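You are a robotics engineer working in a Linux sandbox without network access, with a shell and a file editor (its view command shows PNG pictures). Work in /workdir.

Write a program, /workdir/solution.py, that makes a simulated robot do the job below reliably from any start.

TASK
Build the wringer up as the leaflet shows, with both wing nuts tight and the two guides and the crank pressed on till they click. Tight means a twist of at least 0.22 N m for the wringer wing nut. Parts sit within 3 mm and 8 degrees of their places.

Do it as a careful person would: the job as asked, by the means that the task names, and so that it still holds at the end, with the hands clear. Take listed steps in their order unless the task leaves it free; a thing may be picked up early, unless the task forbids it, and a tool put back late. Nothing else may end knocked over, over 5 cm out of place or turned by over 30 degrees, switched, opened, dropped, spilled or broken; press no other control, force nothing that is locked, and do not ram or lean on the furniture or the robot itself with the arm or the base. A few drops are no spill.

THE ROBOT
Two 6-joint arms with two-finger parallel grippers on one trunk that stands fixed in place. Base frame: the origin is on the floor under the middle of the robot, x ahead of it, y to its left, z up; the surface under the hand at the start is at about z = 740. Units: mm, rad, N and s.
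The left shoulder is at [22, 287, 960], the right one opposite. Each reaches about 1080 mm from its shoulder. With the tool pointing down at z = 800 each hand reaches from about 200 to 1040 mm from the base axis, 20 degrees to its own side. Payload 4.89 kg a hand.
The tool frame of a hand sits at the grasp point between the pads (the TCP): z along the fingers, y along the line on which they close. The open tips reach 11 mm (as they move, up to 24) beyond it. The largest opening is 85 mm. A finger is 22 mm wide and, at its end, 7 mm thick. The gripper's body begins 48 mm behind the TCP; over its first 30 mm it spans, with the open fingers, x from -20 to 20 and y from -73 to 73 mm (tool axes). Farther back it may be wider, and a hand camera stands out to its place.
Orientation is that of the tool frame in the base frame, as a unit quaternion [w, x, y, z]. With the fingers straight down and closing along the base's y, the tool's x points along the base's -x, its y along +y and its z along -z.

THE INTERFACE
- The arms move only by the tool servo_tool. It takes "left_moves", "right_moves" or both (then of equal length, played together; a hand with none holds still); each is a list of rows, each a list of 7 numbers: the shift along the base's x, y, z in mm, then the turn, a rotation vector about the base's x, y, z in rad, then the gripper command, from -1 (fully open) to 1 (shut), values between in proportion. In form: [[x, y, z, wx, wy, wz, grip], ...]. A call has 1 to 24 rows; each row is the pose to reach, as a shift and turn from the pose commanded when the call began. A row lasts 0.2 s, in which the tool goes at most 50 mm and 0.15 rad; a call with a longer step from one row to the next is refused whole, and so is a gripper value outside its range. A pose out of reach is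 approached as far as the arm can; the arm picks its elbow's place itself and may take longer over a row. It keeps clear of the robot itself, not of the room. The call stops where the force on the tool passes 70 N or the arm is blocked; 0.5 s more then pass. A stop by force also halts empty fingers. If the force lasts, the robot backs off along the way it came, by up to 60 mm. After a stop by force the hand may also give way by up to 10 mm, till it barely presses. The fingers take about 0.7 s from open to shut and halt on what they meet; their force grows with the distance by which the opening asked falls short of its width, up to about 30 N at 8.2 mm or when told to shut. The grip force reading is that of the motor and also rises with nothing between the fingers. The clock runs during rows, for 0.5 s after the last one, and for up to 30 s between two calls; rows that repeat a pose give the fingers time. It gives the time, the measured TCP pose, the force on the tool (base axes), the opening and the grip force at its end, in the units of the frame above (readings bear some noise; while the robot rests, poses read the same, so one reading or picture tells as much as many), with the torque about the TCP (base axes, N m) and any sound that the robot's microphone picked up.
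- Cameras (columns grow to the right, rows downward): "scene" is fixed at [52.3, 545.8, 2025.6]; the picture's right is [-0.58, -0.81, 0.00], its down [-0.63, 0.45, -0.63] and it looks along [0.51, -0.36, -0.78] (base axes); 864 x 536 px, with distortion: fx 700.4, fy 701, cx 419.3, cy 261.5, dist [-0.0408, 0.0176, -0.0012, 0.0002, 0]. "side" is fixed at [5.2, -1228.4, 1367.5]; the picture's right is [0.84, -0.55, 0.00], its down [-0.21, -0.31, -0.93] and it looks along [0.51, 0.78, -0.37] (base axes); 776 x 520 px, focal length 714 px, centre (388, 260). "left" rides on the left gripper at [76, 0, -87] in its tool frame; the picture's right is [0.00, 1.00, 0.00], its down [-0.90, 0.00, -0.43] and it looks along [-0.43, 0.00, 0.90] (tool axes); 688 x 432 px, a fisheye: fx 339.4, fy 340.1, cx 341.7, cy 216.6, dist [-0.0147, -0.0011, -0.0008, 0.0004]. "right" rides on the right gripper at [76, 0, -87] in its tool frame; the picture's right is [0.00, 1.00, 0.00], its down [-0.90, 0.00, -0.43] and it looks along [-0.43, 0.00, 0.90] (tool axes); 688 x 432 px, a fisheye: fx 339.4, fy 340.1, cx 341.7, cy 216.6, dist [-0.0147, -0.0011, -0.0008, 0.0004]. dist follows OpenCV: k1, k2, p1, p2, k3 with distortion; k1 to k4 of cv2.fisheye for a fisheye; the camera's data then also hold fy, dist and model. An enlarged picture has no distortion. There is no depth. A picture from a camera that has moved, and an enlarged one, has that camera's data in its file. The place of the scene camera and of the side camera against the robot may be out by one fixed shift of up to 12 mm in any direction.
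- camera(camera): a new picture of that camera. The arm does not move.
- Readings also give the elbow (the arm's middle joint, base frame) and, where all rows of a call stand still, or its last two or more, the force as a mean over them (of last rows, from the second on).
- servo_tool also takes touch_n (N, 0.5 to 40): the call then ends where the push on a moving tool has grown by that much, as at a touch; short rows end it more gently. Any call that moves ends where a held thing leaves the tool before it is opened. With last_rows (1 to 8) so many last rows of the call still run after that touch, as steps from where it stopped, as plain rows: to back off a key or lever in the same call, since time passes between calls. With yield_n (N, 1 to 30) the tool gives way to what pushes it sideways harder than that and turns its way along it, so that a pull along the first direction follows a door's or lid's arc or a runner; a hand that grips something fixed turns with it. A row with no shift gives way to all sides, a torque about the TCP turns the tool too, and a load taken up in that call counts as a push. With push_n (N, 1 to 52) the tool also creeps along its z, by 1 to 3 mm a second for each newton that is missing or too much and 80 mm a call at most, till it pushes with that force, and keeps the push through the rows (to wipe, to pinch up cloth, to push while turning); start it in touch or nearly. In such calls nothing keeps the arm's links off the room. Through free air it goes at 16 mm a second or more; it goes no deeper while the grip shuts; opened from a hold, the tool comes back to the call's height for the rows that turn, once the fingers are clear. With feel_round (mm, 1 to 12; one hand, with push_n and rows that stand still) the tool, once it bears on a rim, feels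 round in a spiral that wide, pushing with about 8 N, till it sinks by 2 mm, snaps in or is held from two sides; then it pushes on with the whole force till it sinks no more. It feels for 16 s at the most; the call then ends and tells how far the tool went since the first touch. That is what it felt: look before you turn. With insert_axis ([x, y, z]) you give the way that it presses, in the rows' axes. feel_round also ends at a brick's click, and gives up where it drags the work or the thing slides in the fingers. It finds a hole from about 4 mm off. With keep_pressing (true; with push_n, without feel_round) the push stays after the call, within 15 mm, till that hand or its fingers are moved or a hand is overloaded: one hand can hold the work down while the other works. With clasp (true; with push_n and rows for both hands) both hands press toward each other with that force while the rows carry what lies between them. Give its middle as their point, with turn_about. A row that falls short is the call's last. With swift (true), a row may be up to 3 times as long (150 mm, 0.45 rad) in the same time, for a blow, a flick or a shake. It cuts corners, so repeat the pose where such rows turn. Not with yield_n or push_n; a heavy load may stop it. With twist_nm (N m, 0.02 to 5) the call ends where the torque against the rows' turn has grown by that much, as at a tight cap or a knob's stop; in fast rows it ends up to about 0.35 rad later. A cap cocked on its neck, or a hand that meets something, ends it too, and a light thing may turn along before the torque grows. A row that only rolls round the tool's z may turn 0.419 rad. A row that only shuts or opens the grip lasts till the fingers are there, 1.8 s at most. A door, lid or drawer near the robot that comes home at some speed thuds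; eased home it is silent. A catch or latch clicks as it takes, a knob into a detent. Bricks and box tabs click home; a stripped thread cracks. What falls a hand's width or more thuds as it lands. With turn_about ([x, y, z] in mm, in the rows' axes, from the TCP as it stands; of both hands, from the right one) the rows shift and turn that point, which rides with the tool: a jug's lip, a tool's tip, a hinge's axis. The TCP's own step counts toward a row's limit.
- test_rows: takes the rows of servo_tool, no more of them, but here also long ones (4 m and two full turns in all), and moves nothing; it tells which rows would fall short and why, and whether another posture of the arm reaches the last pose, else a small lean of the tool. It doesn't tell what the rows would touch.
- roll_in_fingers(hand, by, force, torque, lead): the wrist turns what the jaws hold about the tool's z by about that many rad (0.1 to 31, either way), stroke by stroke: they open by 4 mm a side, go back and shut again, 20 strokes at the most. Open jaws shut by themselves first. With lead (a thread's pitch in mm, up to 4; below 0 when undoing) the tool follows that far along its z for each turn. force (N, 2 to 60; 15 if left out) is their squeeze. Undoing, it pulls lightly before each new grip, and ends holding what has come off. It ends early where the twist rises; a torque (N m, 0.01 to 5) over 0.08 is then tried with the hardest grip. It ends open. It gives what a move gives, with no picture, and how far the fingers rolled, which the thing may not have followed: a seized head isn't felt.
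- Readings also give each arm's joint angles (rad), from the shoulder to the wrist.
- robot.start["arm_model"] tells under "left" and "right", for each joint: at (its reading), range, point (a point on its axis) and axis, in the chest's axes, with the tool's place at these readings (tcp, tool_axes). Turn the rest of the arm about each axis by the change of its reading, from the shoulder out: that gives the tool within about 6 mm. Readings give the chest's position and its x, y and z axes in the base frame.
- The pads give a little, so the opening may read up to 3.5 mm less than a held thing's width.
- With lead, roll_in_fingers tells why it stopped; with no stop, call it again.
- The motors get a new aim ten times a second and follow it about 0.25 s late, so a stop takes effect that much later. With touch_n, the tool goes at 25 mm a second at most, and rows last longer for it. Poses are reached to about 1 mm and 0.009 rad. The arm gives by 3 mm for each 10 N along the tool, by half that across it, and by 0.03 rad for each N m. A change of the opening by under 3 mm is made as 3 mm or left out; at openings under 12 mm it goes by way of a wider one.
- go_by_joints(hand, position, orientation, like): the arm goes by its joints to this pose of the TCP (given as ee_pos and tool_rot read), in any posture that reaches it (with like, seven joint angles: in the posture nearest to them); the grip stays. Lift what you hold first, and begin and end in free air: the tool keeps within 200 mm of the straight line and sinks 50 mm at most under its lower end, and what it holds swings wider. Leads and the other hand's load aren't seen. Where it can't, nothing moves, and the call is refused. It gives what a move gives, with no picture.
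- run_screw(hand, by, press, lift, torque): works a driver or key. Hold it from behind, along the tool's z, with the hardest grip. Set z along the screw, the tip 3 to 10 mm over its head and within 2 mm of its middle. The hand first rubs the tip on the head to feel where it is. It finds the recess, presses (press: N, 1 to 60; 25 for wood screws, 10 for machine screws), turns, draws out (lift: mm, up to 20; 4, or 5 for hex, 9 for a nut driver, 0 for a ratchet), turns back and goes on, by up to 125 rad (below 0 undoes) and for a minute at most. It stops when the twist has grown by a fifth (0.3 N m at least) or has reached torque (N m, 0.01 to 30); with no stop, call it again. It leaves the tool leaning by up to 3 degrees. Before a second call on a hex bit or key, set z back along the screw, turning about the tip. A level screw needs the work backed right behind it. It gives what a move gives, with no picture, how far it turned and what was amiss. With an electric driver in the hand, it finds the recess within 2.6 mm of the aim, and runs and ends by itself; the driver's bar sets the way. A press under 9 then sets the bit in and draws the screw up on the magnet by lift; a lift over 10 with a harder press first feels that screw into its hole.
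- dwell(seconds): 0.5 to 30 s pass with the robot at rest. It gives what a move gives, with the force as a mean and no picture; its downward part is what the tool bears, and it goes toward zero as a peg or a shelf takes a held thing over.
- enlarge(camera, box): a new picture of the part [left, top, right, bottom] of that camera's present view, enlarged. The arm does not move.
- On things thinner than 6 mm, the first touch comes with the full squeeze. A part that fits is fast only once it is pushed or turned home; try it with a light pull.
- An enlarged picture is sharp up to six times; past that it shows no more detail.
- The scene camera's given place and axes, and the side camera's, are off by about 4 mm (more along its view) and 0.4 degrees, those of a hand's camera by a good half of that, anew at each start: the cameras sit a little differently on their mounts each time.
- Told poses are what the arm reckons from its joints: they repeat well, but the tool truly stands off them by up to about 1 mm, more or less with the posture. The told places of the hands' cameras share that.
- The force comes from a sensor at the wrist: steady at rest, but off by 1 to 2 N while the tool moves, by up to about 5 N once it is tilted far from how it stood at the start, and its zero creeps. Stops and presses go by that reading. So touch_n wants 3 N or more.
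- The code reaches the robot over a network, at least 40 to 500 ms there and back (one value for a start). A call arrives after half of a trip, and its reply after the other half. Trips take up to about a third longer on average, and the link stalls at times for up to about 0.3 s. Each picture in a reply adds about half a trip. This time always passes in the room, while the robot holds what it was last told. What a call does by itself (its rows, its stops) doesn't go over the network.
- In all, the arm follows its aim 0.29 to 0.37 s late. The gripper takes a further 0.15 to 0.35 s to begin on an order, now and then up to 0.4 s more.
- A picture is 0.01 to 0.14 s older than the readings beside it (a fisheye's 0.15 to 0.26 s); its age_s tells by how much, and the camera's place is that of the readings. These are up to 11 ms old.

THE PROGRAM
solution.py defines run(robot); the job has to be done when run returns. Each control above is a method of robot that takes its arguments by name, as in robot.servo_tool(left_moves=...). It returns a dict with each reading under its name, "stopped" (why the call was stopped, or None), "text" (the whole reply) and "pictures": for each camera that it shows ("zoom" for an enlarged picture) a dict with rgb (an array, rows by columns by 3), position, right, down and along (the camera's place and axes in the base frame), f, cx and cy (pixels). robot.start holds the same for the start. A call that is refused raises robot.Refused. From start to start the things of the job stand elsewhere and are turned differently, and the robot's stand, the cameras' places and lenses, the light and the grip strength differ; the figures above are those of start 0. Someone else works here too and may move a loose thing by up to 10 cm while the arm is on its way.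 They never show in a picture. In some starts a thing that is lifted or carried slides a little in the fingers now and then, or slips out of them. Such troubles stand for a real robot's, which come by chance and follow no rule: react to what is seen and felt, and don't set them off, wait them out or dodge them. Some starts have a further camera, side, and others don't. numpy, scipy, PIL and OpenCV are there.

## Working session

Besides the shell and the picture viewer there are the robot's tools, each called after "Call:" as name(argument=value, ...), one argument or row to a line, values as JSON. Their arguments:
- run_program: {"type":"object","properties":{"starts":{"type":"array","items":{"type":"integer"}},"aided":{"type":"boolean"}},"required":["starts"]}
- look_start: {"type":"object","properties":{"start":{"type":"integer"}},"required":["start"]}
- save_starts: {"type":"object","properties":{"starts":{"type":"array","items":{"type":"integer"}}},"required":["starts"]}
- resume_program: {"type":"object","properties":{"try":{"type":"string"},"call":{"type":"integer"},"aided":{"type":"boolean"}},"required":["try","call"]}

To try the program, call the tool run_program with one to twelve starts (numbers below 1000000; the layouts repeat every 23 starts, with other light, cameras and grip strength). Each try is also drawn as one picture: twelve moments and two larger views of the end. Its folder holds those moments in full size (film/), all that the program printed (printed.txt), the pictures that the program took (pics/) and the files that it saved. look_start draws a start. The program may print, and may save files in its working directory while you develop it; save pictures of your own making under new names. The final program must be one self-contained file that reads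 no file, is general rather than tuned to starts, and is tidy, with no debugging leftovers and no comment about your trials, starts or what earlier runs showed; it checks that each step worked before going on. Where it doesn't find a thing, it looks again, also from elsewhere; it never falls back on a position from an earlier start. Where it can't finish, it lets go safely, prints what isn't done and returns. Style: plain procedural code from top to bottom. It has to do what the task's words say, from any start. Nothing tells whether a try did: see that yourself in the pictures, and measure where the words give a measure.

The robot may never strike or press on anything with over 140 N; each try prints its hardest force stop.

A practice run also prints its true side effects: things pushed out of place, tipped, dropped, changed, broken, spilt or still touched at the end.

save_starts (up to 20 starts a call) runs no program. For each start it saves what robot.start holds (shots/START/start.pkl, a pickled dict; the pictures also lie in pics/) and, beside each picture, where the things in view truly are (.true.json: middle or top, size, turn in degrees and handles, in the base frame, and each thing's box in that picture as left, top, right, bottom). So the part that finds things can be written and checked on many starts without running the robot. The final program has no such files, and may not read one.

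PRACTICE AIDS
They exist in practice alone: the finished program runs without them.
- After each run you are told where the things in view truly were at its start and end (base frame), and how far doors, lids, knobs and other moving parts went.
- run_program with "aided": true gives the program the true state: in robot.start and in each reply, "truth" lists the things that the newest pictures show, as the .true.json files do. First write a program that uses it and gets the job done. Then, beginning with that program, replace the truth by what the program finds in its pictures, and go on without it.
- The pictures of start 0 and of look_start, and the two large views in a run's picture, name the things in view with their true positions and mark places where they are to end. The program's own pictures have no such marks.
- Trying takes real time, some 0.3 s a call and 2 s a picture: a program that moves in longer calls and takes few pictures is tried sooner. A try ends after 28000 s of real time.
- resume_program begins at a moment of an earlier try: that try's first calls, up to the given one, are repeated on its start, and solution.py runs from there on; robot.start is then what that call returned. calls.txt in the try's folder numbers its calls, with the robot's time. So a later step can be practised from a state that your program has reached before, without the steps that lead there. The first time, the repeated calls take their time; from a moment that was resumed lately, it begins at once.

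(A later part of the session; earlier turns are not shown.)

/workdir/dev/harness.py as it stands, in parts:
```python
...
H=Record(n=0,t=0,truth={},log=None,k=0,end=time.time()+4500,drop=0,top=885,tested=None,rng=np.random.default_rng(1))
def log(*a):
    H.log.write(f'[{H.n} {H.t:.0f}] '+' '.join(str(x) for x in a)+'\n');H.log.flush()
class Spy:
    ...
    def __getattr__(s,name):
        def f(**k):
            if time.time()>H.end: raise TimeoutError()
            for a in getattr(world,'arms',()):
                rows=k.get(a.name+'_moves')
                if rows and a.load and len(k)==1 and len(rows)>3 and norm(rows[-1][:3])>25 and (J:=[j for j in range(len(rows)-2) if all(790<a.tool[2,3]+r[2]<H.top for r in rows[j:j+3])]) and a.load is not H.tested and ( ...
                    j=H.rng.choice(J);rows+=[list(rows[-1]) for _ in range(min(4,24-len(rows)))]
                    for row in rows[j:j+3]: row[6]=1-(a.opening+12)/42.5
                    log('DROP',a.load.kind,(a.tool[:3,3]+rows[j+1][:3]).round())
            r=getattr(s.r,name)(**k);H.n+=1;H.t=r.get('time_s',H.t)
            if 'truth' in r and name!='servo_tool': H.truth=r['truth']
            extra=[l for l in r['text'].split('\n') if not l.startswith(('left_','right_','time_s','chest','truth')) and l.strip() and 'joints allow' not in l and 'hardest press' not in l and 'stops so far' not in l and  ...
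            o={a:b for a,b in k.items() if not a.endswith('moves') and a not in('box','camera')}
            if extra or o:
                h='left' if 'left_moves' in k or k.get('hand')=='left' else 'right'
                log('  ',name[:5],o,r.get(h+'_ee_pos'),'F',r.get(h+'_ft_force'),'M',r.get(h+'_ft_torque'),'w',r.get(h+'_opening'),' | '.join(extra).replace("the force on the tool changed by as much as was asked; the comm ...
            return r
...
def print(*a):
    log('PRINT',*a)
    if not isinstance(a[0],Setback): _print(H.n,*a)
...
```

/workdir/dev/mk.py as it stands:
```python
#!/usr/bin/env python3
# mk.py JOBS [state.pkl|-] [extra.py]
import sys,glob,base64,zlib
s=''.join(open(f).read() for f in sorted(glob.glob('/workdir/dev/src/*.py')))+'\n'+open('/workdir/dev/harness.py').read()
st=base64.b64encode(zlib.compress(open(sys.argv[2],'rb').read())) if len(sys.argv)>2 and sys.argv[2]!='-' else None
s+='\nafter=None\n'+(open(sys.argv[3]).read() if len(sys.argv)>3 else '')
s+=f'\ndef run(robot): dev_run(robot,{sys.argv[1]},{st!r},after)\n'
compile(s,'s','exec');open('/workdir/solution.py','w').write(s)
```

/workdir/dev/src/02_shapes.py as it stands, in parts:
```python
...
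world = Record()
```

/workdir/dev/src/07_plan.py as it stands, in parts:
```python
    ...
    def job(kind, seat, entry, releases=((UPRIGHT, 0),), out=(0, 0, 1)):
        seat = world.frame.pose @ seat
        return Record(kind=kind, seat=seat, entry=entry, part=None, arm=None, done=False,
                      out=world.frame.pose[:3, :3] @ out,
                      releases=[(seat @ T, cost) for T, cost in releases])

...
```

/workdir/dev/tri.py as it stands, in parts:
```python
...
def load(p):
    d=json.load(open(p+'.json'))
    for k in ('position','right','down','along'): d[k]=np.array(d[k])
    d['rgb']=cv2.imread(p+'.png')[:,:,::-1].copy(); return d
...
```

```bash
cd /workdir/dev; cat > ev.sh <<'E'
#!/bin/bash
# ev.sh RUN_START [from] [to]: events only   (e.g. ev.sh 38_155)
r=${1%%_*}; s=${1#*_}
awk -F'[][ ]' -v a=${2:-0} -v b=${3:-99999} '$2>=a && $2<=b' /workdir/runs/$(printf %03d $r)_start$s/log.txt | grep -E "=====|PICK|SHOVE|PRINT|DROP" | sed -e 's/^\[\([0-9]*\) [0-9]*\]/\1/' -e 's/ \[\[.*//' -e 's/PRINT //' -e 's/  */ /g' -e 's/\. / /g' -e 's/\.\]/]/g' -e 's/\[ /[/g'
E
cat > seg.sh <<'E'
#!/bin/bash
# seg.sh RUN_START from to [width]
r=${1%%_*}; s=${1#*_}
awk -F'[][ ]' -v a=$2 -v b=$3 '$2>=a && $2<=b' /workdir/runs/$(printf %03d $r)_start$s/log.txt | sed -e 's/^\[\([0-9]*\) [0-9]*\]/\1/' -e "s/servo {'touch_n': \([0-9]*\)}/t\1/" -e 's/array//g' -e 's/,//g' -e 's/  */ /g' -e 's/\[ /[/g' -e 's/ \]/]/g' | cut -c1-${4:-170}
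E
cat > odd.sh <<'E'
#!/bin/bash
# odd.sh RUN: setbacks of all starts of a run, one line each
for d in /workdir/runs/$(printf %03d $1)_start*; do s=${d##*start}; echo -n "== $s: "; /workdir/dev/ev.sh $1_$s | grep -v "PICK [a-z]\|=====\|real" | cut -c1-90 | awk '{printf "%s; ", $0} END {print ""}' | sed 's/the //g; s/ out of fingers//g; s/lies otherwise than planned for/otherwise/g' | cut -c1-${2:-900}; done
E
chmod +x *.sh
cat > e17.py <<'E'
# own drops: DROP_P per carry for kinds in DROP_KINDS (None = all), at most DROP_MAX per job; layouts in PLAIN run whole, without drops (aided)
TROUGHS={0: [661,-141], 1: [674,11], 2: [684,78], 3: [690,-140], 4: [676,49], 5: [676,-273], 6: [680,-243], 7: [632,21], 8: [695,385], 9: [644,-91], 10: [644,51], 11: [690,71], 12: [653,-145], 13: [649,-89], 14: [731,-68], 15: [675,-103], 16: [687,-96], 17: [716,-162], 18: [681,-46], 19: [674,-29]}
_do=do
def do(job):
    if not H.k:
        c=[t['centre'][:2] for t in world.robot.start['truth'] if 'trough' in t['name']][0];H.L=min(TROUGHS,key=lambda i:norm(np.subtract(TROUGHS[i],c)))
        H.k=1;H.rng=np.random.default_rng(int(time.time())+H.L)
    if H.L in PLAIN: return _do(job)
    k=[j is job for j in world.jobs].index(True)
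    if k not in ONLY: return True
    if len(ONLY)<9: world.spare_moves=0
    H.drop=DROP_P*(DROP_KINDS is None or job.kind in DROP_KINDS);H.left=DROP_MAX
    return _do(job)
E
python3 - <<'E'
s=open('harness.py').read()
print('DROP' in s,'H.top' in s,'4500' in s)
s=s.replace("log('DROP',a.load.kind,(a.tool[:3,3]+rows[j+1][:3]).round())","log('DROP',a.load.kind,(a.tool[:3,3]+rows[j+1][:3]).round());H.left-=1;H.drop*=H.left>0")
open('harness.py','w').write(s)
E
(echo "PLAIN=[17,19];ONLY=[1,2,3,4];DROP_P=1;DROP_MAX=1;DROP_KINDS=['cream roller','red roller']"; cat e17.py) > /tmp/x.py; ./mk.py 'range(16)' - /tmp/x.py && echo built; grep -n "90, -54\|body\[..., 0\]" src/*.py; cat ed.py
```

```text
True True True
built
src/02_shapes.py:122:    "palm": shape((BLACK, box(-22, 22, -40, 40, -90, -54))),
src/07_plan.py:292:    costs[:, np.mean((abs(body[..., 0]) < 10) & (body[..., 2] < tip(20) - 1), axis=1) < 0.1] = np.inf
def ed(p,*pairs):
    p=p if '/' in p else __import__('glob').glob(f'/workdir/dev/src/{p}*')[0];s=open(p).read()
    for a,b in zip(pairs[::2],pairs[1::2]):
        if isinstance(a,tuple):
            i=s.index(a[0]);j=s.index(a[1],i+1) if a[1] else len(s);s=s[:i]+b+s[j:]
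        else:
            assert a in s,a; s=s.replace(a,b)
    open(p,'w').write(s)
```

Call:
run_program(
  starts=[155,157,120,124,127,119,128,129,133,116],
  aided=true,
)

```text
start 155: the program ran to its end; ended at 1819 s after 711 calls; force stops 0; side effects: none; picture: runs/038_start155/film.png
truly, at the start (base frame, mm): drip trough middle [716.0, -162.0, 752.0], turned -78.0 degrees; forked axle block middle [980.0, -244.0, 768.0], turned -87.0 degrees; forked axle block middle [665.0, -414.0, 768.0], turned -159.0 degrees; cream driven roller middle [658.0, 216.0, 766.0], turned 180.0 degrees; red top roller middle [732.0, 230.0, 766.0], turned 0.0 degrees; pale pressure block middle [761.0, -469.0, 760.0], turned -83.0 degrees; pale pressure block middle [672.0, -331.0, 760.0], turned -178.0 degrees; steel coil spring middle [920.0, -218.0, 756.0], turned 59.0 degrees; steel coil spring middle [812.0, -380.0, 756.0], turned 5.0 degrees; green top yoke middle [878.0, 222.0, 746.0], turned -89.0 degrees; beech feed board middle [998.0, 267.0, 746.0], turned -107.0 degrees; wringer wing nut middle [940.0, -477.0, 748.0], turned 116.0 degrees; wringer wing nut middle [862.0, -521.0, 748.0], turned 107.0 degrees; black cloth guide middle [1036.0, -544.0, 751.0], turned 96.0 degrees; black cloth guide middle [886.0, -290.0, 751.0], turned -83.0 degrees; wringer crank middle [935.0, -385.0, 753.0], turned -1.0 degrees
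truly, at the end (base frame, mm): drip trough middle [850.0, -100.0, 764.0], turned 90.0 degrees; forked axle block middle [850.0, -218.0, 849.0], turned -90.0 degrees; forked axle block middle [850.0, 20.0, 849.0], turned -90.0 degrees; cream driven roller middle [850.0, -112.0, 835.0], turned 180.0 degrees; red top roller middle [850.0, -99.0, 875.0], turned 0.0 degrees; pale pressure block middle [850.0, 19.0, 901.0], turned -90.0 degrees; pale pressure block middle [850.0, -219.0, 901.0], turned -90.0 degrees; steel coil spring middle [850.0, -218.0, 926.0], turned 112.0 degrees; steel coil spring middle [848.0, 19.0, 926.0], turned 23.0 degrees; green top yoke middle [850.0, -100.0, 950.0], turned -90.0 degrees; beech feed board middle [794.0, -100.0, 844.0], turned 90.0 degrees; wringer wing nut middle [827.0, 19.0, 965.0], turned 33.0 degrees; wringer wing nut middle [873.0, -219.0, 965.0], turned -123.0 degrees; black cloth guide middle [794.0, -185.0, 867.0], turned -50.0 degrees; black cloth guide middle [794.0, -15.0, 867.0], turned -45.0 degrees; wringer crank middle [850.0, -284.0, 802.0], turned 178.0 degrees
711 real 1742 cpu 146

start 157: the program ran to its end; ended at 1566 s after 642 calls; force stops 0; side effects: none; picture: runs/038_start157/film.png
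truly, at the start (base frame, mm): drip trough middle [674.0, -29.0, 752.0], turned 35.0 degrees; forked axle block middle [1008.0, -246.0, 768.0], turned -95.0 degrees; forked axle block middle [702.0, -402.0, 768.0], turned 38.0 degrees; cream driven roller middle [658.0, 216.0, 766.0], turned 180.0 degrees; red top roller middle [732.0, 230.0, 766.0], turned 0.0 degrees; pale pressure block middle [701.0, -266.0, 760.0], turned -155.0 degrees; pale pressure block middle [1045.0, -436.0, 760.0], turned -54.0 degrees; steel coil spring middle [635.0, -246.0, 756.0], turned 32.0 degrees; steel coil spring middle [642.0, -297.0, 756.0], turned 53.0 degrees; green top yoke middle [866.0, 307.0, 746.0], turned -77.0 degrees; beech feed board middle [1013.0, -111.0, 746.0], turned -129.0 degrees; wringer wing nut middle [639.0, -346.0, 748.0], turned -40.0 degrees; wringer wing nut middle [668.0, -146.0, 748.0], turned 84.0 degrees; black cloth guide middle [915.0, -292.0, 751.0], turned 61.0 degrees; black cloth guide middle [834.0, -426.0, 751.0], turned -134.0 degrees; wringer crank middle [824.0, -307.0, 753.0], turned -10.0 degrees
truly, at the end (base frame, mm): drip trough middle [850.0, -100.0, 764.0], turned 90.0 degrees; forked axle block middle [850.0, -218.0, 849.0], turned -90.0 degrees; forked axle block middle [850.0, 20.0, 849.0], turned 90.0 degrees; cream driven roller middle [850.0, -112.0, 835.0], turned -180.0 degrees; red top roller middle [850.0, -100.0, 875.0], turned 0.0 degrees; pale pressure block middle [850.0, 19.0, 901.0], turned -90.0 degrees; pale pressure block middle [850.0, -219.0, 901.0], turned -90.0 degrees; steel coil spring middle [850.0, -219.0, 926.0], turned 23.0 degrees; steel coil spring middle [850.0, 20.0, 926.0], turned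 96.0 degrees; green top yoke middle [850.0, -99.0, 950.0], turned -90.0 degrees; beech feed board middle [794.0, -100.0, 844.0], turned -90.0 degrees; wringer wing nut middle [873.0, -219.0, 965.0], turned -126.0 degrees; wringer wing nut middle [827.0, 19.0, 965.0], turned 36.0 degrees; black cloth guide middle [794.0, -185.0, 867.0], turned -85.0 degrees; black cloth guide middle [794.0, -15.0, 867.0], turned -30.0 degrees; wringer crank middle [850.0, -284.0, 802.0], turned 179.0 degrees
642 real 1364 cpu 71

start 120: the program ran to its end; ended at 422 s after 212 calls; force stops 0; side effects: none; picture: runs/038_start120/film.png
truly, at the start (base frame, mm): drip trough middle [676.0, -273.0, 752.0], turned 81.0 degrees; forked axle block middle [630.0, -53.0, 768.0], turned 59.0 degrees; forked axle block middle [792.0, -475.0, 768.0], turned 72.0 degrees; cream driven roller middle [658.0, 216.0, 766.0], turned 180.0 degrees; red top roller middle [732.0, 230.0, 766.0], turned 0.0 degrees; pale pressure block middle [1068.0, -356.0, 760.0], turned 33.0 degrees; pale pressure block middle [812.0, -592.0, 760.0], turned -160.0 degrees; steel coil spring middle [664.0, -591.0, 756.0], turned -145.0 degrees; steel coil spring middle [622.0, -477.0, 756.0], turned -171.0 degrees; green top yoke middle [826.0, 240.0, 746.0], turned -90.0 degrees; beech feed board middle [934.0, 317.0, 746.0], turned -111.0 degrees; wringer wing nut middle [782.0, -330.0, 748.0], turned 175.0 degrees; wringer wing nut middle [867.0, -510.0, 748.0], turned -47.0 degrees; black cloth guide middle [810.0, -266.0, 751.0], turned -144.0 degrees; black cloth guide middle [977.0, -190.0, 751.0], turned -20.0 degrees; wringer crank middle [892.0, -381.0, 753.0], turned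 -23.0 degrees
truly, at the end (base frame, mm): drip trough middle [676.0, -273.0, 752.0], turned 81.0 degrees; forked axle block middle [850.0, 20.0, 850.0], turned 90.0 degrees; forked axle block middle [850.0, -219.0, 849.0], turned 90.0 degrees; cream driven roller middle [850.0, -113.0, 835.0], turned 180.0 degrees; red top roller middle [851.0, -100.0, 875.0], turned 0.0 degrees; pale pressure block middle [1068.0, -356.0, 760.0], turned 33.0 degrees; pale pressure block middle [812.0, -592.0, 760.0], turned -160.0 degrees; steel coil spring middle [664.0, -591.0, 756.0], turned -145.0 degrees; steel coil spring middle [622.0, -477.0, 756.0], turned -171.0 degrees; green top yoke middle [826.0, 240.0, 746.0], turned -90.0 degrees; beech feed board middle [934.0, 317.0, 746.0], turned -111.0 degrees; wringer wing nut middle [782.0, -330.0, 748.0], turned 175.0 degrees; wringer wing nut middle [867.0, -510.0, 748.0], turned -47.0 degrees; black cloth guide middle [810.0, -266.0, 751.0], turned -144.0 degrees; black cloth guide middle [977.0, -190.0, 751.0], turned -20.0 degrees; wringer crank middle [892.0, -381.0, 753.0], turned -23.0 degrees
212 real 390 cpu 42

start 124: the program ran to its end; ended at 434 s after 207 calls; force stops 0; side effects: none; picture: runs/038_start124/film.png
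truly, at the start (base frame, mm): drip trough middle [644.0, -91.0, 752.0], turned 78.0 degrees; forked axle block middle [708.0, -455.0, 768.0], turned 127.0 degrees; forked axle block middle [834.0, -489.0, 768.0], turned -136.0 degrees; cream driven roller middle [658.0, 266.0, 766.0], turned 180.0 degrees; red top roller middle [732.0, 280.0, 766.0], turned 0.0 degrees; pale pressure block middle [745.0, -18.0, 760.0], turned -5.0 degrees; pale pressure block middle [682.0, -354.0, 760.0], turned -141.0 degrees; steel coil spring middle [731.0, -139.0, 756.0], turned -73.0 degrees; steel coil spring middle [983.0, -416.0, 756.0], turned -133.0 degrees; green top yoke middle [873.0, 290.0, 746.0], turned -101.0 degrees; beech feed board middle [983.0, -13.0, 746.0], turned 117.0 degrees; wringer wing nut middle [621.0, -434.0, 748.0], turned -27.0 degrees; wringer wing nut middle [839.0, -307.0, 748.0], turned -97.0 degrees; black cloth guide middle [936.0, -558.0, 751.0], turned 130.0 degrees; black cloth guide middle [891.0, -259.0, 751.0], turned -62.0 degrees; wringer crank middle [1012.0, -300.0, 753.0], turned 27.0 degrees
truly, at the end (base frame, mm): drip trough middle [644.0, -91.0, 752.0], turned 78.0 degrees; forked axle block middle [851.0, -169.0, 849.0], turned 90.0 degrees; forked axle block middle [851.0, 69.0, 849.0], turned -90.0 degrees; cream driven roller middle [851.0, -63.0, 835.0], turned -180.0 degrees; red top roller middle [851.0, -49.0, 875.0], turned 0.0 degrees; pale pressure block middle [745.0, -18.0, 760.0], turned -5.0 degrees; pale pressure block middle [682.0, -354.0, 760.0], turned -141.0 degrees; steel coil spring middle [731.0, -139.0, 756.0], turned -73.0 degrees; steel coil spring middle [983.0, -416.0, 756.0], turned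 -133.0 degrees; green top yoke middle [873.0, 290.0, 746.0], turned -101.0 degrees; beech feed board middle [983.0, -13.0, 746.0], turned 117.0 degrees; wringer wing nut middle [621.0, -434.0, 748.0], turned -27.0 degrees; wringer wing nut middle [839.0, -307.0, 748.0], turned -97.0 degrees; black cloth guide middle [936.0, -558.0, 751.0], turned 130.0 degrees; black cloth guide middle [891.0, -259.0, 751.0], turned -62.0 degrees; wringer crank middle [1012.0, -300.0, 753.0], turned 27.0 degrees
207 real 394 cpu 35

start 127: the program ran to its end; ended at 526 s after 253 calls; force stops 0; side effects: none; picture: runs/038_start127/film.png
truly, at the start (base frame, mm): drip trough middle [653.0, -145.0, 752.0], turned -90.0 degrees; forked axle block middle [788.0, -560.0, 768.0], turned -10.0 degrees; forked axle block middle [711.0, -582.0, 768.0], turned 113.0 degrees; cream driven roller middle [658.0, 216.0, 766.0], turned 180.0 degrees; red top roller middle [732.0, 230.0, 766.0], turned 0.0 degrees; pale pressure block middle [743.0, -77.0, 760.0], turned -5.0 degrees; pale pressure block middle [638.0, -417.0, 760.0], turned 9.0 degrees; steel coil spring middle [594.0, -158.0, 756.0], turned 64.0 degrees; steel coil spring middle [857.0, -291.0, 756.0], turned -51.0 degrees; green top yoke middle [908.0, 224.0, 746.0], turned -95.0 degrees; beech feed board middle [1009.0, 89.0, 746.0], turned -97.0 degrees; wringer wing nut middle [721.0, -284.0, 748.0], turned 146.0 degrees; wringer wing nut middle [756.0, -206.0, 748.0], turned -28.0 degrees; black cloth guide middle [943.0, -282.0, 751.0], turned -63.0 degrees; black cloth guide middle [712.0, -439.0, 751.0], turned -135.0 degrees; wringer crank middle [934.0, -381.0, 753.0], turned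 28.0 degrees
truly, at the end (base frame, mm): drip trough middle [653.0, -145.0, 752.0], turned -90.0 degrees; forked axle block middle [850.0, 19.0, 850.0], turned 90.0 degrees; forked axle block middle [850.0, -219.0, 850.0], turned -90.0 degrees; cream driven roller middle [850.0, -114.0, 835.0], turned 180.0 degrees; red top roller middle [850.0, -100.0, 875.0], turned 0.0 degrees; pale pressure block middle [743.0, -77.0, 760.0], turned -5.0 degrees; pale pressure block middle [638.0, -417.0, 760.0], turned 9.0 degrees; steel coil spring middle [594.0, -158.0, 756.0], turned 64.0 degrees; steel coil spring middle [857.0, -291.0, 756.0], turned -51.0 degrees; green top yoke middle [908.0, 224.0, 746.0], turned -95.0 degrees; beech feed board middle [1009.0, 89.0, 746.0], turned -97.0 degrees; wringer wing nut middle [721.0, -284.0, 748.0], turned 146.0 degrees; wringer wing nut middle [756.0, -206.0, 748.0], turned -28.0 degrees; black cloth guide middle [943.0, -282.0, 751.0], turned -63.0 degrees; black cloth guide middle [712.0, -439.0, 751.0], turned -135.0 degrees; wringer crank middle [934.0, -381.0, 753.0], turned 28.0 degrees
253 real 487 cpu 46

start 119: the program ran to its end; ended at 412 s after 211 calls; force stops 0; side effects: none; picture: runs/038_start119/film.png
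truly, at the start (base frame, mm): drip trough middle [676.0, 49.0, 752.0], turned -92.0 degrees; forked axle block middle [739.0, -197.0, 768.0], turned -146.0 degrees; forked axle block middle [771.0, -355.0, 768.0], turned 157.0 degrees; cream driven roller middle [658.0, 366.0, 766.0], turned 180.0 degrees; red top roller middle [732.0, 380.0, 766.0], turned 0.0 degrees; pale pressure block middle [748.0, 14.0, 760.0], turned 174.0 degrees; pale pressure block middle [648.0, -85.0, 760.0], turned -88.0 degrees; steel coil spring middle [740.0, -261.0, 756.0], turned 49.0 degrees; steel coil spring middle [864.0, -349.0, 756.0], turned -95.0 degrees; green top yoke middle [834.0, 342.0, 746.0], turned -91.0 degrees; beech feed board middle [944.0, 320.0, 746.0], turned 75.0 degrees; wringer wing nut middle [822.0, -117.0, 748.0], turned 118.0 degrees; wringer wing nut middle [914.0, -154.0, 748.0], turned -63.0 degrees; black cloth guide middle [903.0, -422.0, 751.0], turned 120.0 degrees; black cloth guide middle [980.0, -341.0, 751.0], turned 148.0 degrees; wringer crank middle [1018.0, -130.0, 753.0], turned 12.0 degrees
truly, at the end (base frame, mm): drip trough middle [676.0, 49.0, 752.0], turned -92.0 degrees; forked axle block middle [850.0, 169.0, 850.0], turned -90.0 degrees; forked axle block middle [850.0, -69.0, 849.0], turned 90.0 degrees; cream driven roller middle [850.0, 37.0, 835.0], turned 180.0 degrees; red top roller middle [850.0, 49.0, 875.0], turned 0.0 degrees; pale pressure block middle [748.0, 14.0, 760.0], turned 174.0 degrees; pale pressure block middle [648.0, -85.0, 760.0], turned -88.0 degrees; steel coil spring middle [740.0, -261.0, 756.0], turned 49.0 degrees; steel coil spring middle [864.0, -349.0, 756.0], turned -95.0 degrees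; green top yoke middle [834.0, 342.0, 746.0], turned -91.0 degrees; beech feed board middle [944.0, 320.0, 746.0], turned 75.0 degrees; wringer wing nut middle [822.0, -117.0, 748.0], turned 118.0 degrees; wringer wing nut middle [914.0, -154.0, 748.0], turned -63.0 degrees; black cloth guide middle [903.0, -422.0, 751.0], turned 120.0 degrees; black cloth guide middle [980.0, -341.0, 751.0], turned 148.0 degrees; wringer crank middle [1018.0, -130.0, 753.0], turned 12.0 degrees
211 real 375 cpu 33

start 128: the program ran to its end; ended at 1348 s after 638 calls; force stops 0; side effects: wringer lower on the floor; picture: runs/038_start128/film.png
truly, at the start (base frame, mm): drip trough middle [649.0, -89.0, 752.0], turned -92.0 degrees; forked axle block middle [686.0, -409.0, 768.0], turned 140.0 degrees; forked axle block middle [759.0, -552.0, 768.0], turned 86.0 degrees; cream driven roller middle [658.0, 166.0, 766.0], turned 180.0 degrees; red top roller middle [732.0, 180.0, 766.0], turned 0.0 degrees; pale pressure block middle [943.0, -163.0, 760.0], turned -159.0 degrees; pale pressure block middle [664.0, -322.0, 760.0], turned -71.0 degrees; steel coil spring middle [645.0, -234.0, 756.0], turned 118.0 degrees; steel coil spring middle [787.0, -617.0, 756.0], turned -31.0 degrees; green top yoke middle [829.0, 248.0, 746.0], turned -88.0 degrees; beech feed board middle [957.0, 192.0, 746.0], turned 110.0 degrees; wringer wing nut middle [915.0, -413.0, 748.0], turned 14.0 degrees; wringer wing nut middle [940.0, -329.0, 748.0], turned 175.0 degrees; black cloth guide middle [1000.0, -541.0, 751.0], turned -70.0 degrees; black cloth guide middle [669.0, -673.0, 751.0], turned 60.0 degrees; wringer crank middle [817.0, -376.0, 753.0],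 turned -18.0 degrees
truly, at the end (base frame, mm): drip trough middle [649.0, -89.0, 752.0], turned -92.0 degrees; forked axle block middle [849.0, -269.0, 850.0], turned 90.0 degrees; forked axle block middle [850.0, -31.0, 850.0], turned 90.0 degrees; cream driven roller middle [374.0, 433.0, 20.0], turned -177.0 degrees; red top roller middle [732.0, 180.0, 766.0], turned 0.0 degrees; pale pressure block middle [943.0, -163.0, 760.0], turned -159.0 degrees; pale pressure block middle [664.0, -322.0, 760.0], turned -71.0 degrees; steel coil spring middle [645.0, -234.0, 756.0], turned 118.0 degrees; steel coil spring middle [787.0, -617.0, 756.0], turned -31.0 degrees; green top yoke middle [829.0, 248.0, 746.0], turned -88.0 degrees; beech feed board middle [957.0, 192.0, 746.0], turned 110.0 degrees; wringer wing nut middle [915.0, -413.0, 748.0], turned 14.0 degrees; wringer wing nut middle [940.0, -329.0, 748.0], turned 175.0 degrees; black cloth guide middle [1000.0, -541.0, 751.0], turned -70.0 degrees; black cloth guide middle [669.0, -673.0, 751.0], turned 60.0 degrees; wringer crank middle [817.0, -376.0, 753.0], turned -18.0 degrees
636 FAILED 3 cream roller
638 real 1232 cpu 228

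start 129: the program ran to its end; ended at 493 s after 229 calls; force stops 0; side effects: none; picture: runs/038_start129/film.png
truly, at the start (base frame, mm): drip trough middle [731.0, -68.0, 752.0], turned 97.0 degrees; forked axle block middle [649.0, -78.0, 768.0], turned 165.0 degrees; forked axle block middle [674.0, -208.0, 768.0], turned 73.0 degrees; cream driven roller middle [658.0, 266.0, 766.0], turned 180.0 degrees; red top roller middle [732.0, 280.0, 766.0], turned 0.0 degrees; pale pressure block middle [966.0, -107.0, 760.0], turned 83.0 degrees; pale pressure block middle [689.0, -282.0, 760.0], turned 18.0 degrees; steel coil spring middle [922.0, -196.0, 756.0], turned 177.0 degrees; steel coil spring middle [877.0, -281.0, 756.0], turned -174.0 degrees; green top yoke middle [844.0, 279.0, 746.0], turned -85.0 degrees; beech feed board middle [952.0, 259.0, 746.0], turned 94.0 degrees; wringer wing nut middle [746.0, -468.0, 748.0], turned -123.0 degrees; wringer wing nut middle [705.0, -375.0, 748.0], turned -115.0 degrees; black cloth guide middle [1117.0, -312.0, 751.0], turned -87.0 degrees; black cloth guide middle [999.0, -376.0, 751.0], turned -60.0 degrees; wringer crank middle [901.0, -365.0, 753.0], turned -14.0 degrees
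truly, at the end (base frame, mm): drip trough middle [731.0, -68.0, 752.0], turned 97.0 degrees; forked axle block middle [850.0, -170.0, 849.0], turned 90.0 degrees; forked axle block middle [850.0, 69.0, 850.0], turned 90.0 degrees; cream driven roller middle [851.0, -65.0, 835.0], turned -180.0 degrees; red top roller middle [850.0, -50.0, 875.0], turned 0.0 degrees; pale pressure block middle [966.0, -107.0, 760.0], turned 83.0 degrees; pale pressure block middle [689.0, -282.0, 760.0], turned 18.0 degrees; steel coil spring middle [922.0, -196.0, 756.0], turned 177.0 degrees; steel coil spring middle [877.0, -281.0, 756.0], turned -174.0 degrees; green top yoke middle [844.0, 279.0, 746.0], turned -85.0 degrees; beech feed board middle [952.0, 259.0, 746.0], turned 94.0 degrees; wringer wing nut middle [746.0, -468.0, 748.0], turned -123.0 degrees; wringer wing nut middle [705.0, -375.0, 748.0], turned -115.0 degrees; black cloth guide middle [1117.0, -312.0, 751.0], turned -87.0 degrees; black cloth guide middle [999.0, -376.0, 751.0], turned -60.0 degrees; wringer crank middle [901.0, -365.0, 753.0], turned -14.0 degrees
229 real 457 cpu 46

start 133: the program ran to its end; ended at 418 s after 211 calls; force stops 0; side effects: none; picture: runs/038_start133/film.png
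truly, at the start (base frame, mm): drip trough middle [681.0, -46.0, 752.0], turned -70.0 degrees; forked axle block middle [718.0, -183.0, 768.0], turned 123.0 degrees; forked axle block middle [654.0, -483.0, 768.0], turned -74.0 degrees; cream driven roller middle [658.0, 366.0, 766.0], turned 180.0 degrees; red top roller middle [732.0, 380.0, 766.0], turned 0.0 degrees; pale pressure block middle [685.0, 171.0, 760.0], turned -84.0 degrees; pale pressure block middle [871.0, -150.0, 760.0], turned 114.0 degrees; steel coil spring middle [675.0, -406.0, 756.0], turned -16.0 degrees; steel coil spring middle [997.0, -285.0, 756.0], turned 171.0 degrees; green top yoke middle [815.0, 341.0, 746.0], turned -94.0 degrees; beech feed board middle [955.0, 417.0, 746.0], turned 124.0 degrees; wringer wing nut middle [739.0, -327.0, 748.0], turned 24.0 degrees; wringer wing nut middle [713.0, -246.0, 748.0], turned -159.0 degrees; black cloth guide middle [800.0, -287.0, 751.0], turned 132.0 degrees; black cloth guide middle [800.0, -372.0, 751.0], turned 56.0 degrees; wringer crank middle [978.0, -190.0, 753.0], turned -21.0 degrees
truly, at the end (base frame, mm): drip trough middle [681.0, -46.0, 752.0], turned -70.0 degrees; forked axle block middle [850.0, 169.0, 849.0], turned 90.0 degrees; forked axle block middle [851.0, -69.0, 850.0], turned -90.0 degrees; cream driven roller middle [850.0, 37.0, 835.0], turned -180.0 degrees; red top roller middle [851.0, 51.0, 875.0], turned -179.0 degrees; pale pressure block middle [685.0, 171.0, 760.0], turned -84.0 degrees; pale pressure block middle [871.0, -150.0, 760.0], turned 114.0 degrees; steel coil spring middle [675.0, -406.0, 756.0], turned -16.0 degrees; steel coil spring middle [997.0, -285.0, 756.0], turned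 171.0 degrees; green top yoke middle [815.0, 341.0, 746.0], turned -94.0 degrees; beech feed board middle [955.0, 417.0, 746.0], turned 124.0 degrees; wringer wing nut middle [739.0, -327.0, 748.0], turned 24.0 degrees; wringer wing nut middle [713.0, -246.0, 748.0], turned -159.0 degrees; black cloth guide middle [800.0, -287.0, 751.0], turned 132.0 degrees; black cloth guide middle [800.0, -372.0, 751.0], turned 56.0 degrees; wringer crank middle [978.0, -190.0, 753.0], turned -21.0 degrees
211 real 382 cpu 33

start 116: the program ran to its end; ended at 428 s after 207 calls; force stops 0; side effects: none; picture: runs/038_start116/film.png
truly, at the start (base frame, mm): drip trough middle [674.0, 11.0, 752.0], turned -7.0 degrees; forked axle block middle [753.0, -448.0, 768.0], turned 4.0 degrees; forked axle block middle [703.0, -170.0, 768.0], turned -85.0 degrees; cream driven roller middle [658.0, 216.0, 766.0], turned 180.0 degrees; red top roller middle [732.0, 230.0, 766.0], turned 0.0 degrees; pale pressure block middle [831.0, -606.0, 760.0], turned 78.0 degrees; pale pressure block middle [1023.0, -309.0, 760.0], turned 77.0 degrees; steel coil spring middle [1052.0, -249.0, 756.0], turned 75.0 degrees; steel coil spring middle [780.0, -522.0, 756.0], turned 11.0 degrees; green top yoke middle [909.0, 248.0, 746.0], turned 25.0 degrees; beech feed board middle [979.0, 39.0, 746.0], turned -80.0 degrees; wringer wing nut middle [946.0, -226.0, 748.0], turned 179.0 degrees; wringer wing nut middle [703.0, -235.0, 748.0], turned -5.0 degrees; black cloth guide middle [849.0, -277.0, 751.0], turned 78.0 degrees; black cloth guide middle [709.0, -549.0, 751.0], turned 5.0 degrees; wringer crank middle [855.0, -442.0, 753.0], turned -6.0 degrees
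truly, at the end (base frame, mm): drip trough middle [674.0, 11.0, 752.0], turned -7.0 degrees; forked axle block middle [850.0, -219.0, 849.0], turned 90.0 degrees; forked axle block middle [850.0, 19.0, 849.0], turned -90.0 degrees; cream driven roller middle [850.0, -114.0, 835.0], turned -180.0 degrees; red top roller middle [850.0, -100.0, 875.0], turned 0.0 degrees; pale pressure block middle [831.0, -606.0, 760.0], turned 78.0 degrees; pale pressure block middle [1023.0, -309.0, 760.0], turned 77.0 degrees; steel coil spring middle [1052.0, -249.0, 756.0], turned 75.0 degrees; steel coil spring middle [780.0, -522.0, 756.0], turned 11.0 degrees; green top yoke middle [909.0, 248.0, 746.0], turned 25.0 degrees; beech feed board middle [979.0, 39.0, 746.0], turned -80.0 degrees; wringer wing nut middle [946.0, -226.0, 748.0], turned 179.0 degrees; wringer wing nut middle [703.0, -235.0, 748.0], turned -5.0 degrees; black cloth guide middle [849.0, -277.0, 751.0], turned 78.0 degrees; black cloth guide middle [709.0, -549.0, 751.0], turned 5.0 degrees; wringer crank middle [855.0, -442.0, 753.0], turned -6.0 degrees
207 real 390 cpu 42
```

```bash
cd /workdir; ls; ls dev dev/src bak; wc -l dev/src/*; ls runs | tail -20
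```

```text
bak
dev
mont.py
pics
runs
shots
solution.py
start0
bak:
src_037

dev:
c1.py
c2.py
c3.py
c4.py
c5.py
cal.pkl
cal2.pkl
col.pkl
d2.py
dims.py
dry.py
e1.py
e10.py
e11.py
e12.py
e13.py
e14.py
e15.py
e16.py
e17.py
e2.py
e3.py
e4.py
e5.py
e6.py
e7.py
e8.py
e9.py
ed.py
ev.sh
f1.py
f2.py
f3.py
f4.py
fitdims.py
geo.py
harness.py
k1.py
lay.py
lay2.py
lg.sh
lib0.py
mk.py
mk.sh
mkstate.py
odd.sh
p1.py
p10.py
p11.py
p12.py
p2.py
p3.py
p4.py
p5.py
p6.py
p7.py
p8.py
p9.py
seg.sh
slides.py
src
t1.py
t10.py
t11.py
t12.py
t13.py
t14.py
t15.py
t16.py
t17.py
t18.py
t19.py
t2.py
t20.py
t21.py
t3.py
t4.py
t5.py
t6.py
t7.py
t8.py
t9.py
tl.py
tri.py
tries.py

dev/src:
01_head.py
02_shapes.py
03_reach.py
04_vision.py
05_moves.py
06_survey.py
07_plan.py
08_handle.py
09_fit.py
10_run.py
   73 dev/src/01_head.py
  185 dev/src/02_shapes.py
  139 dev/src/03_reach.py
  344 dev/src/04_vision.py
  119 dev/src/05_moves.py
  238 dev/src/06_survey.py
  439 dev/src/07_plan.py
  156 dev/src/08_handle.py
  186 dev/src/09_fit.py
  154 dev/src/10_run.py
 2033 total
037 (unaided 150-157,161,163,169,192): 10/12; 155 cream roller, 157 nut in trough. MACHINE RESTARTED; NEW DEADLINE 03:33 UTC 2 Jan
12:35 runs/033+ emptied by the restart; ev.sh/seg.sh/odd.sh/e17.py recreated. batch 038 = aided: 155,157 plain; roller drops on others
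037_start152
037_start153
037_start154
037_start155
037_start156
037_start157
037_start161
037_start163
037_start169
037_start192
038_start116
038_start119
038_start120
038_start124
038_start127
038_start128
038_start129
038_start133
038_start155
038_start157
```

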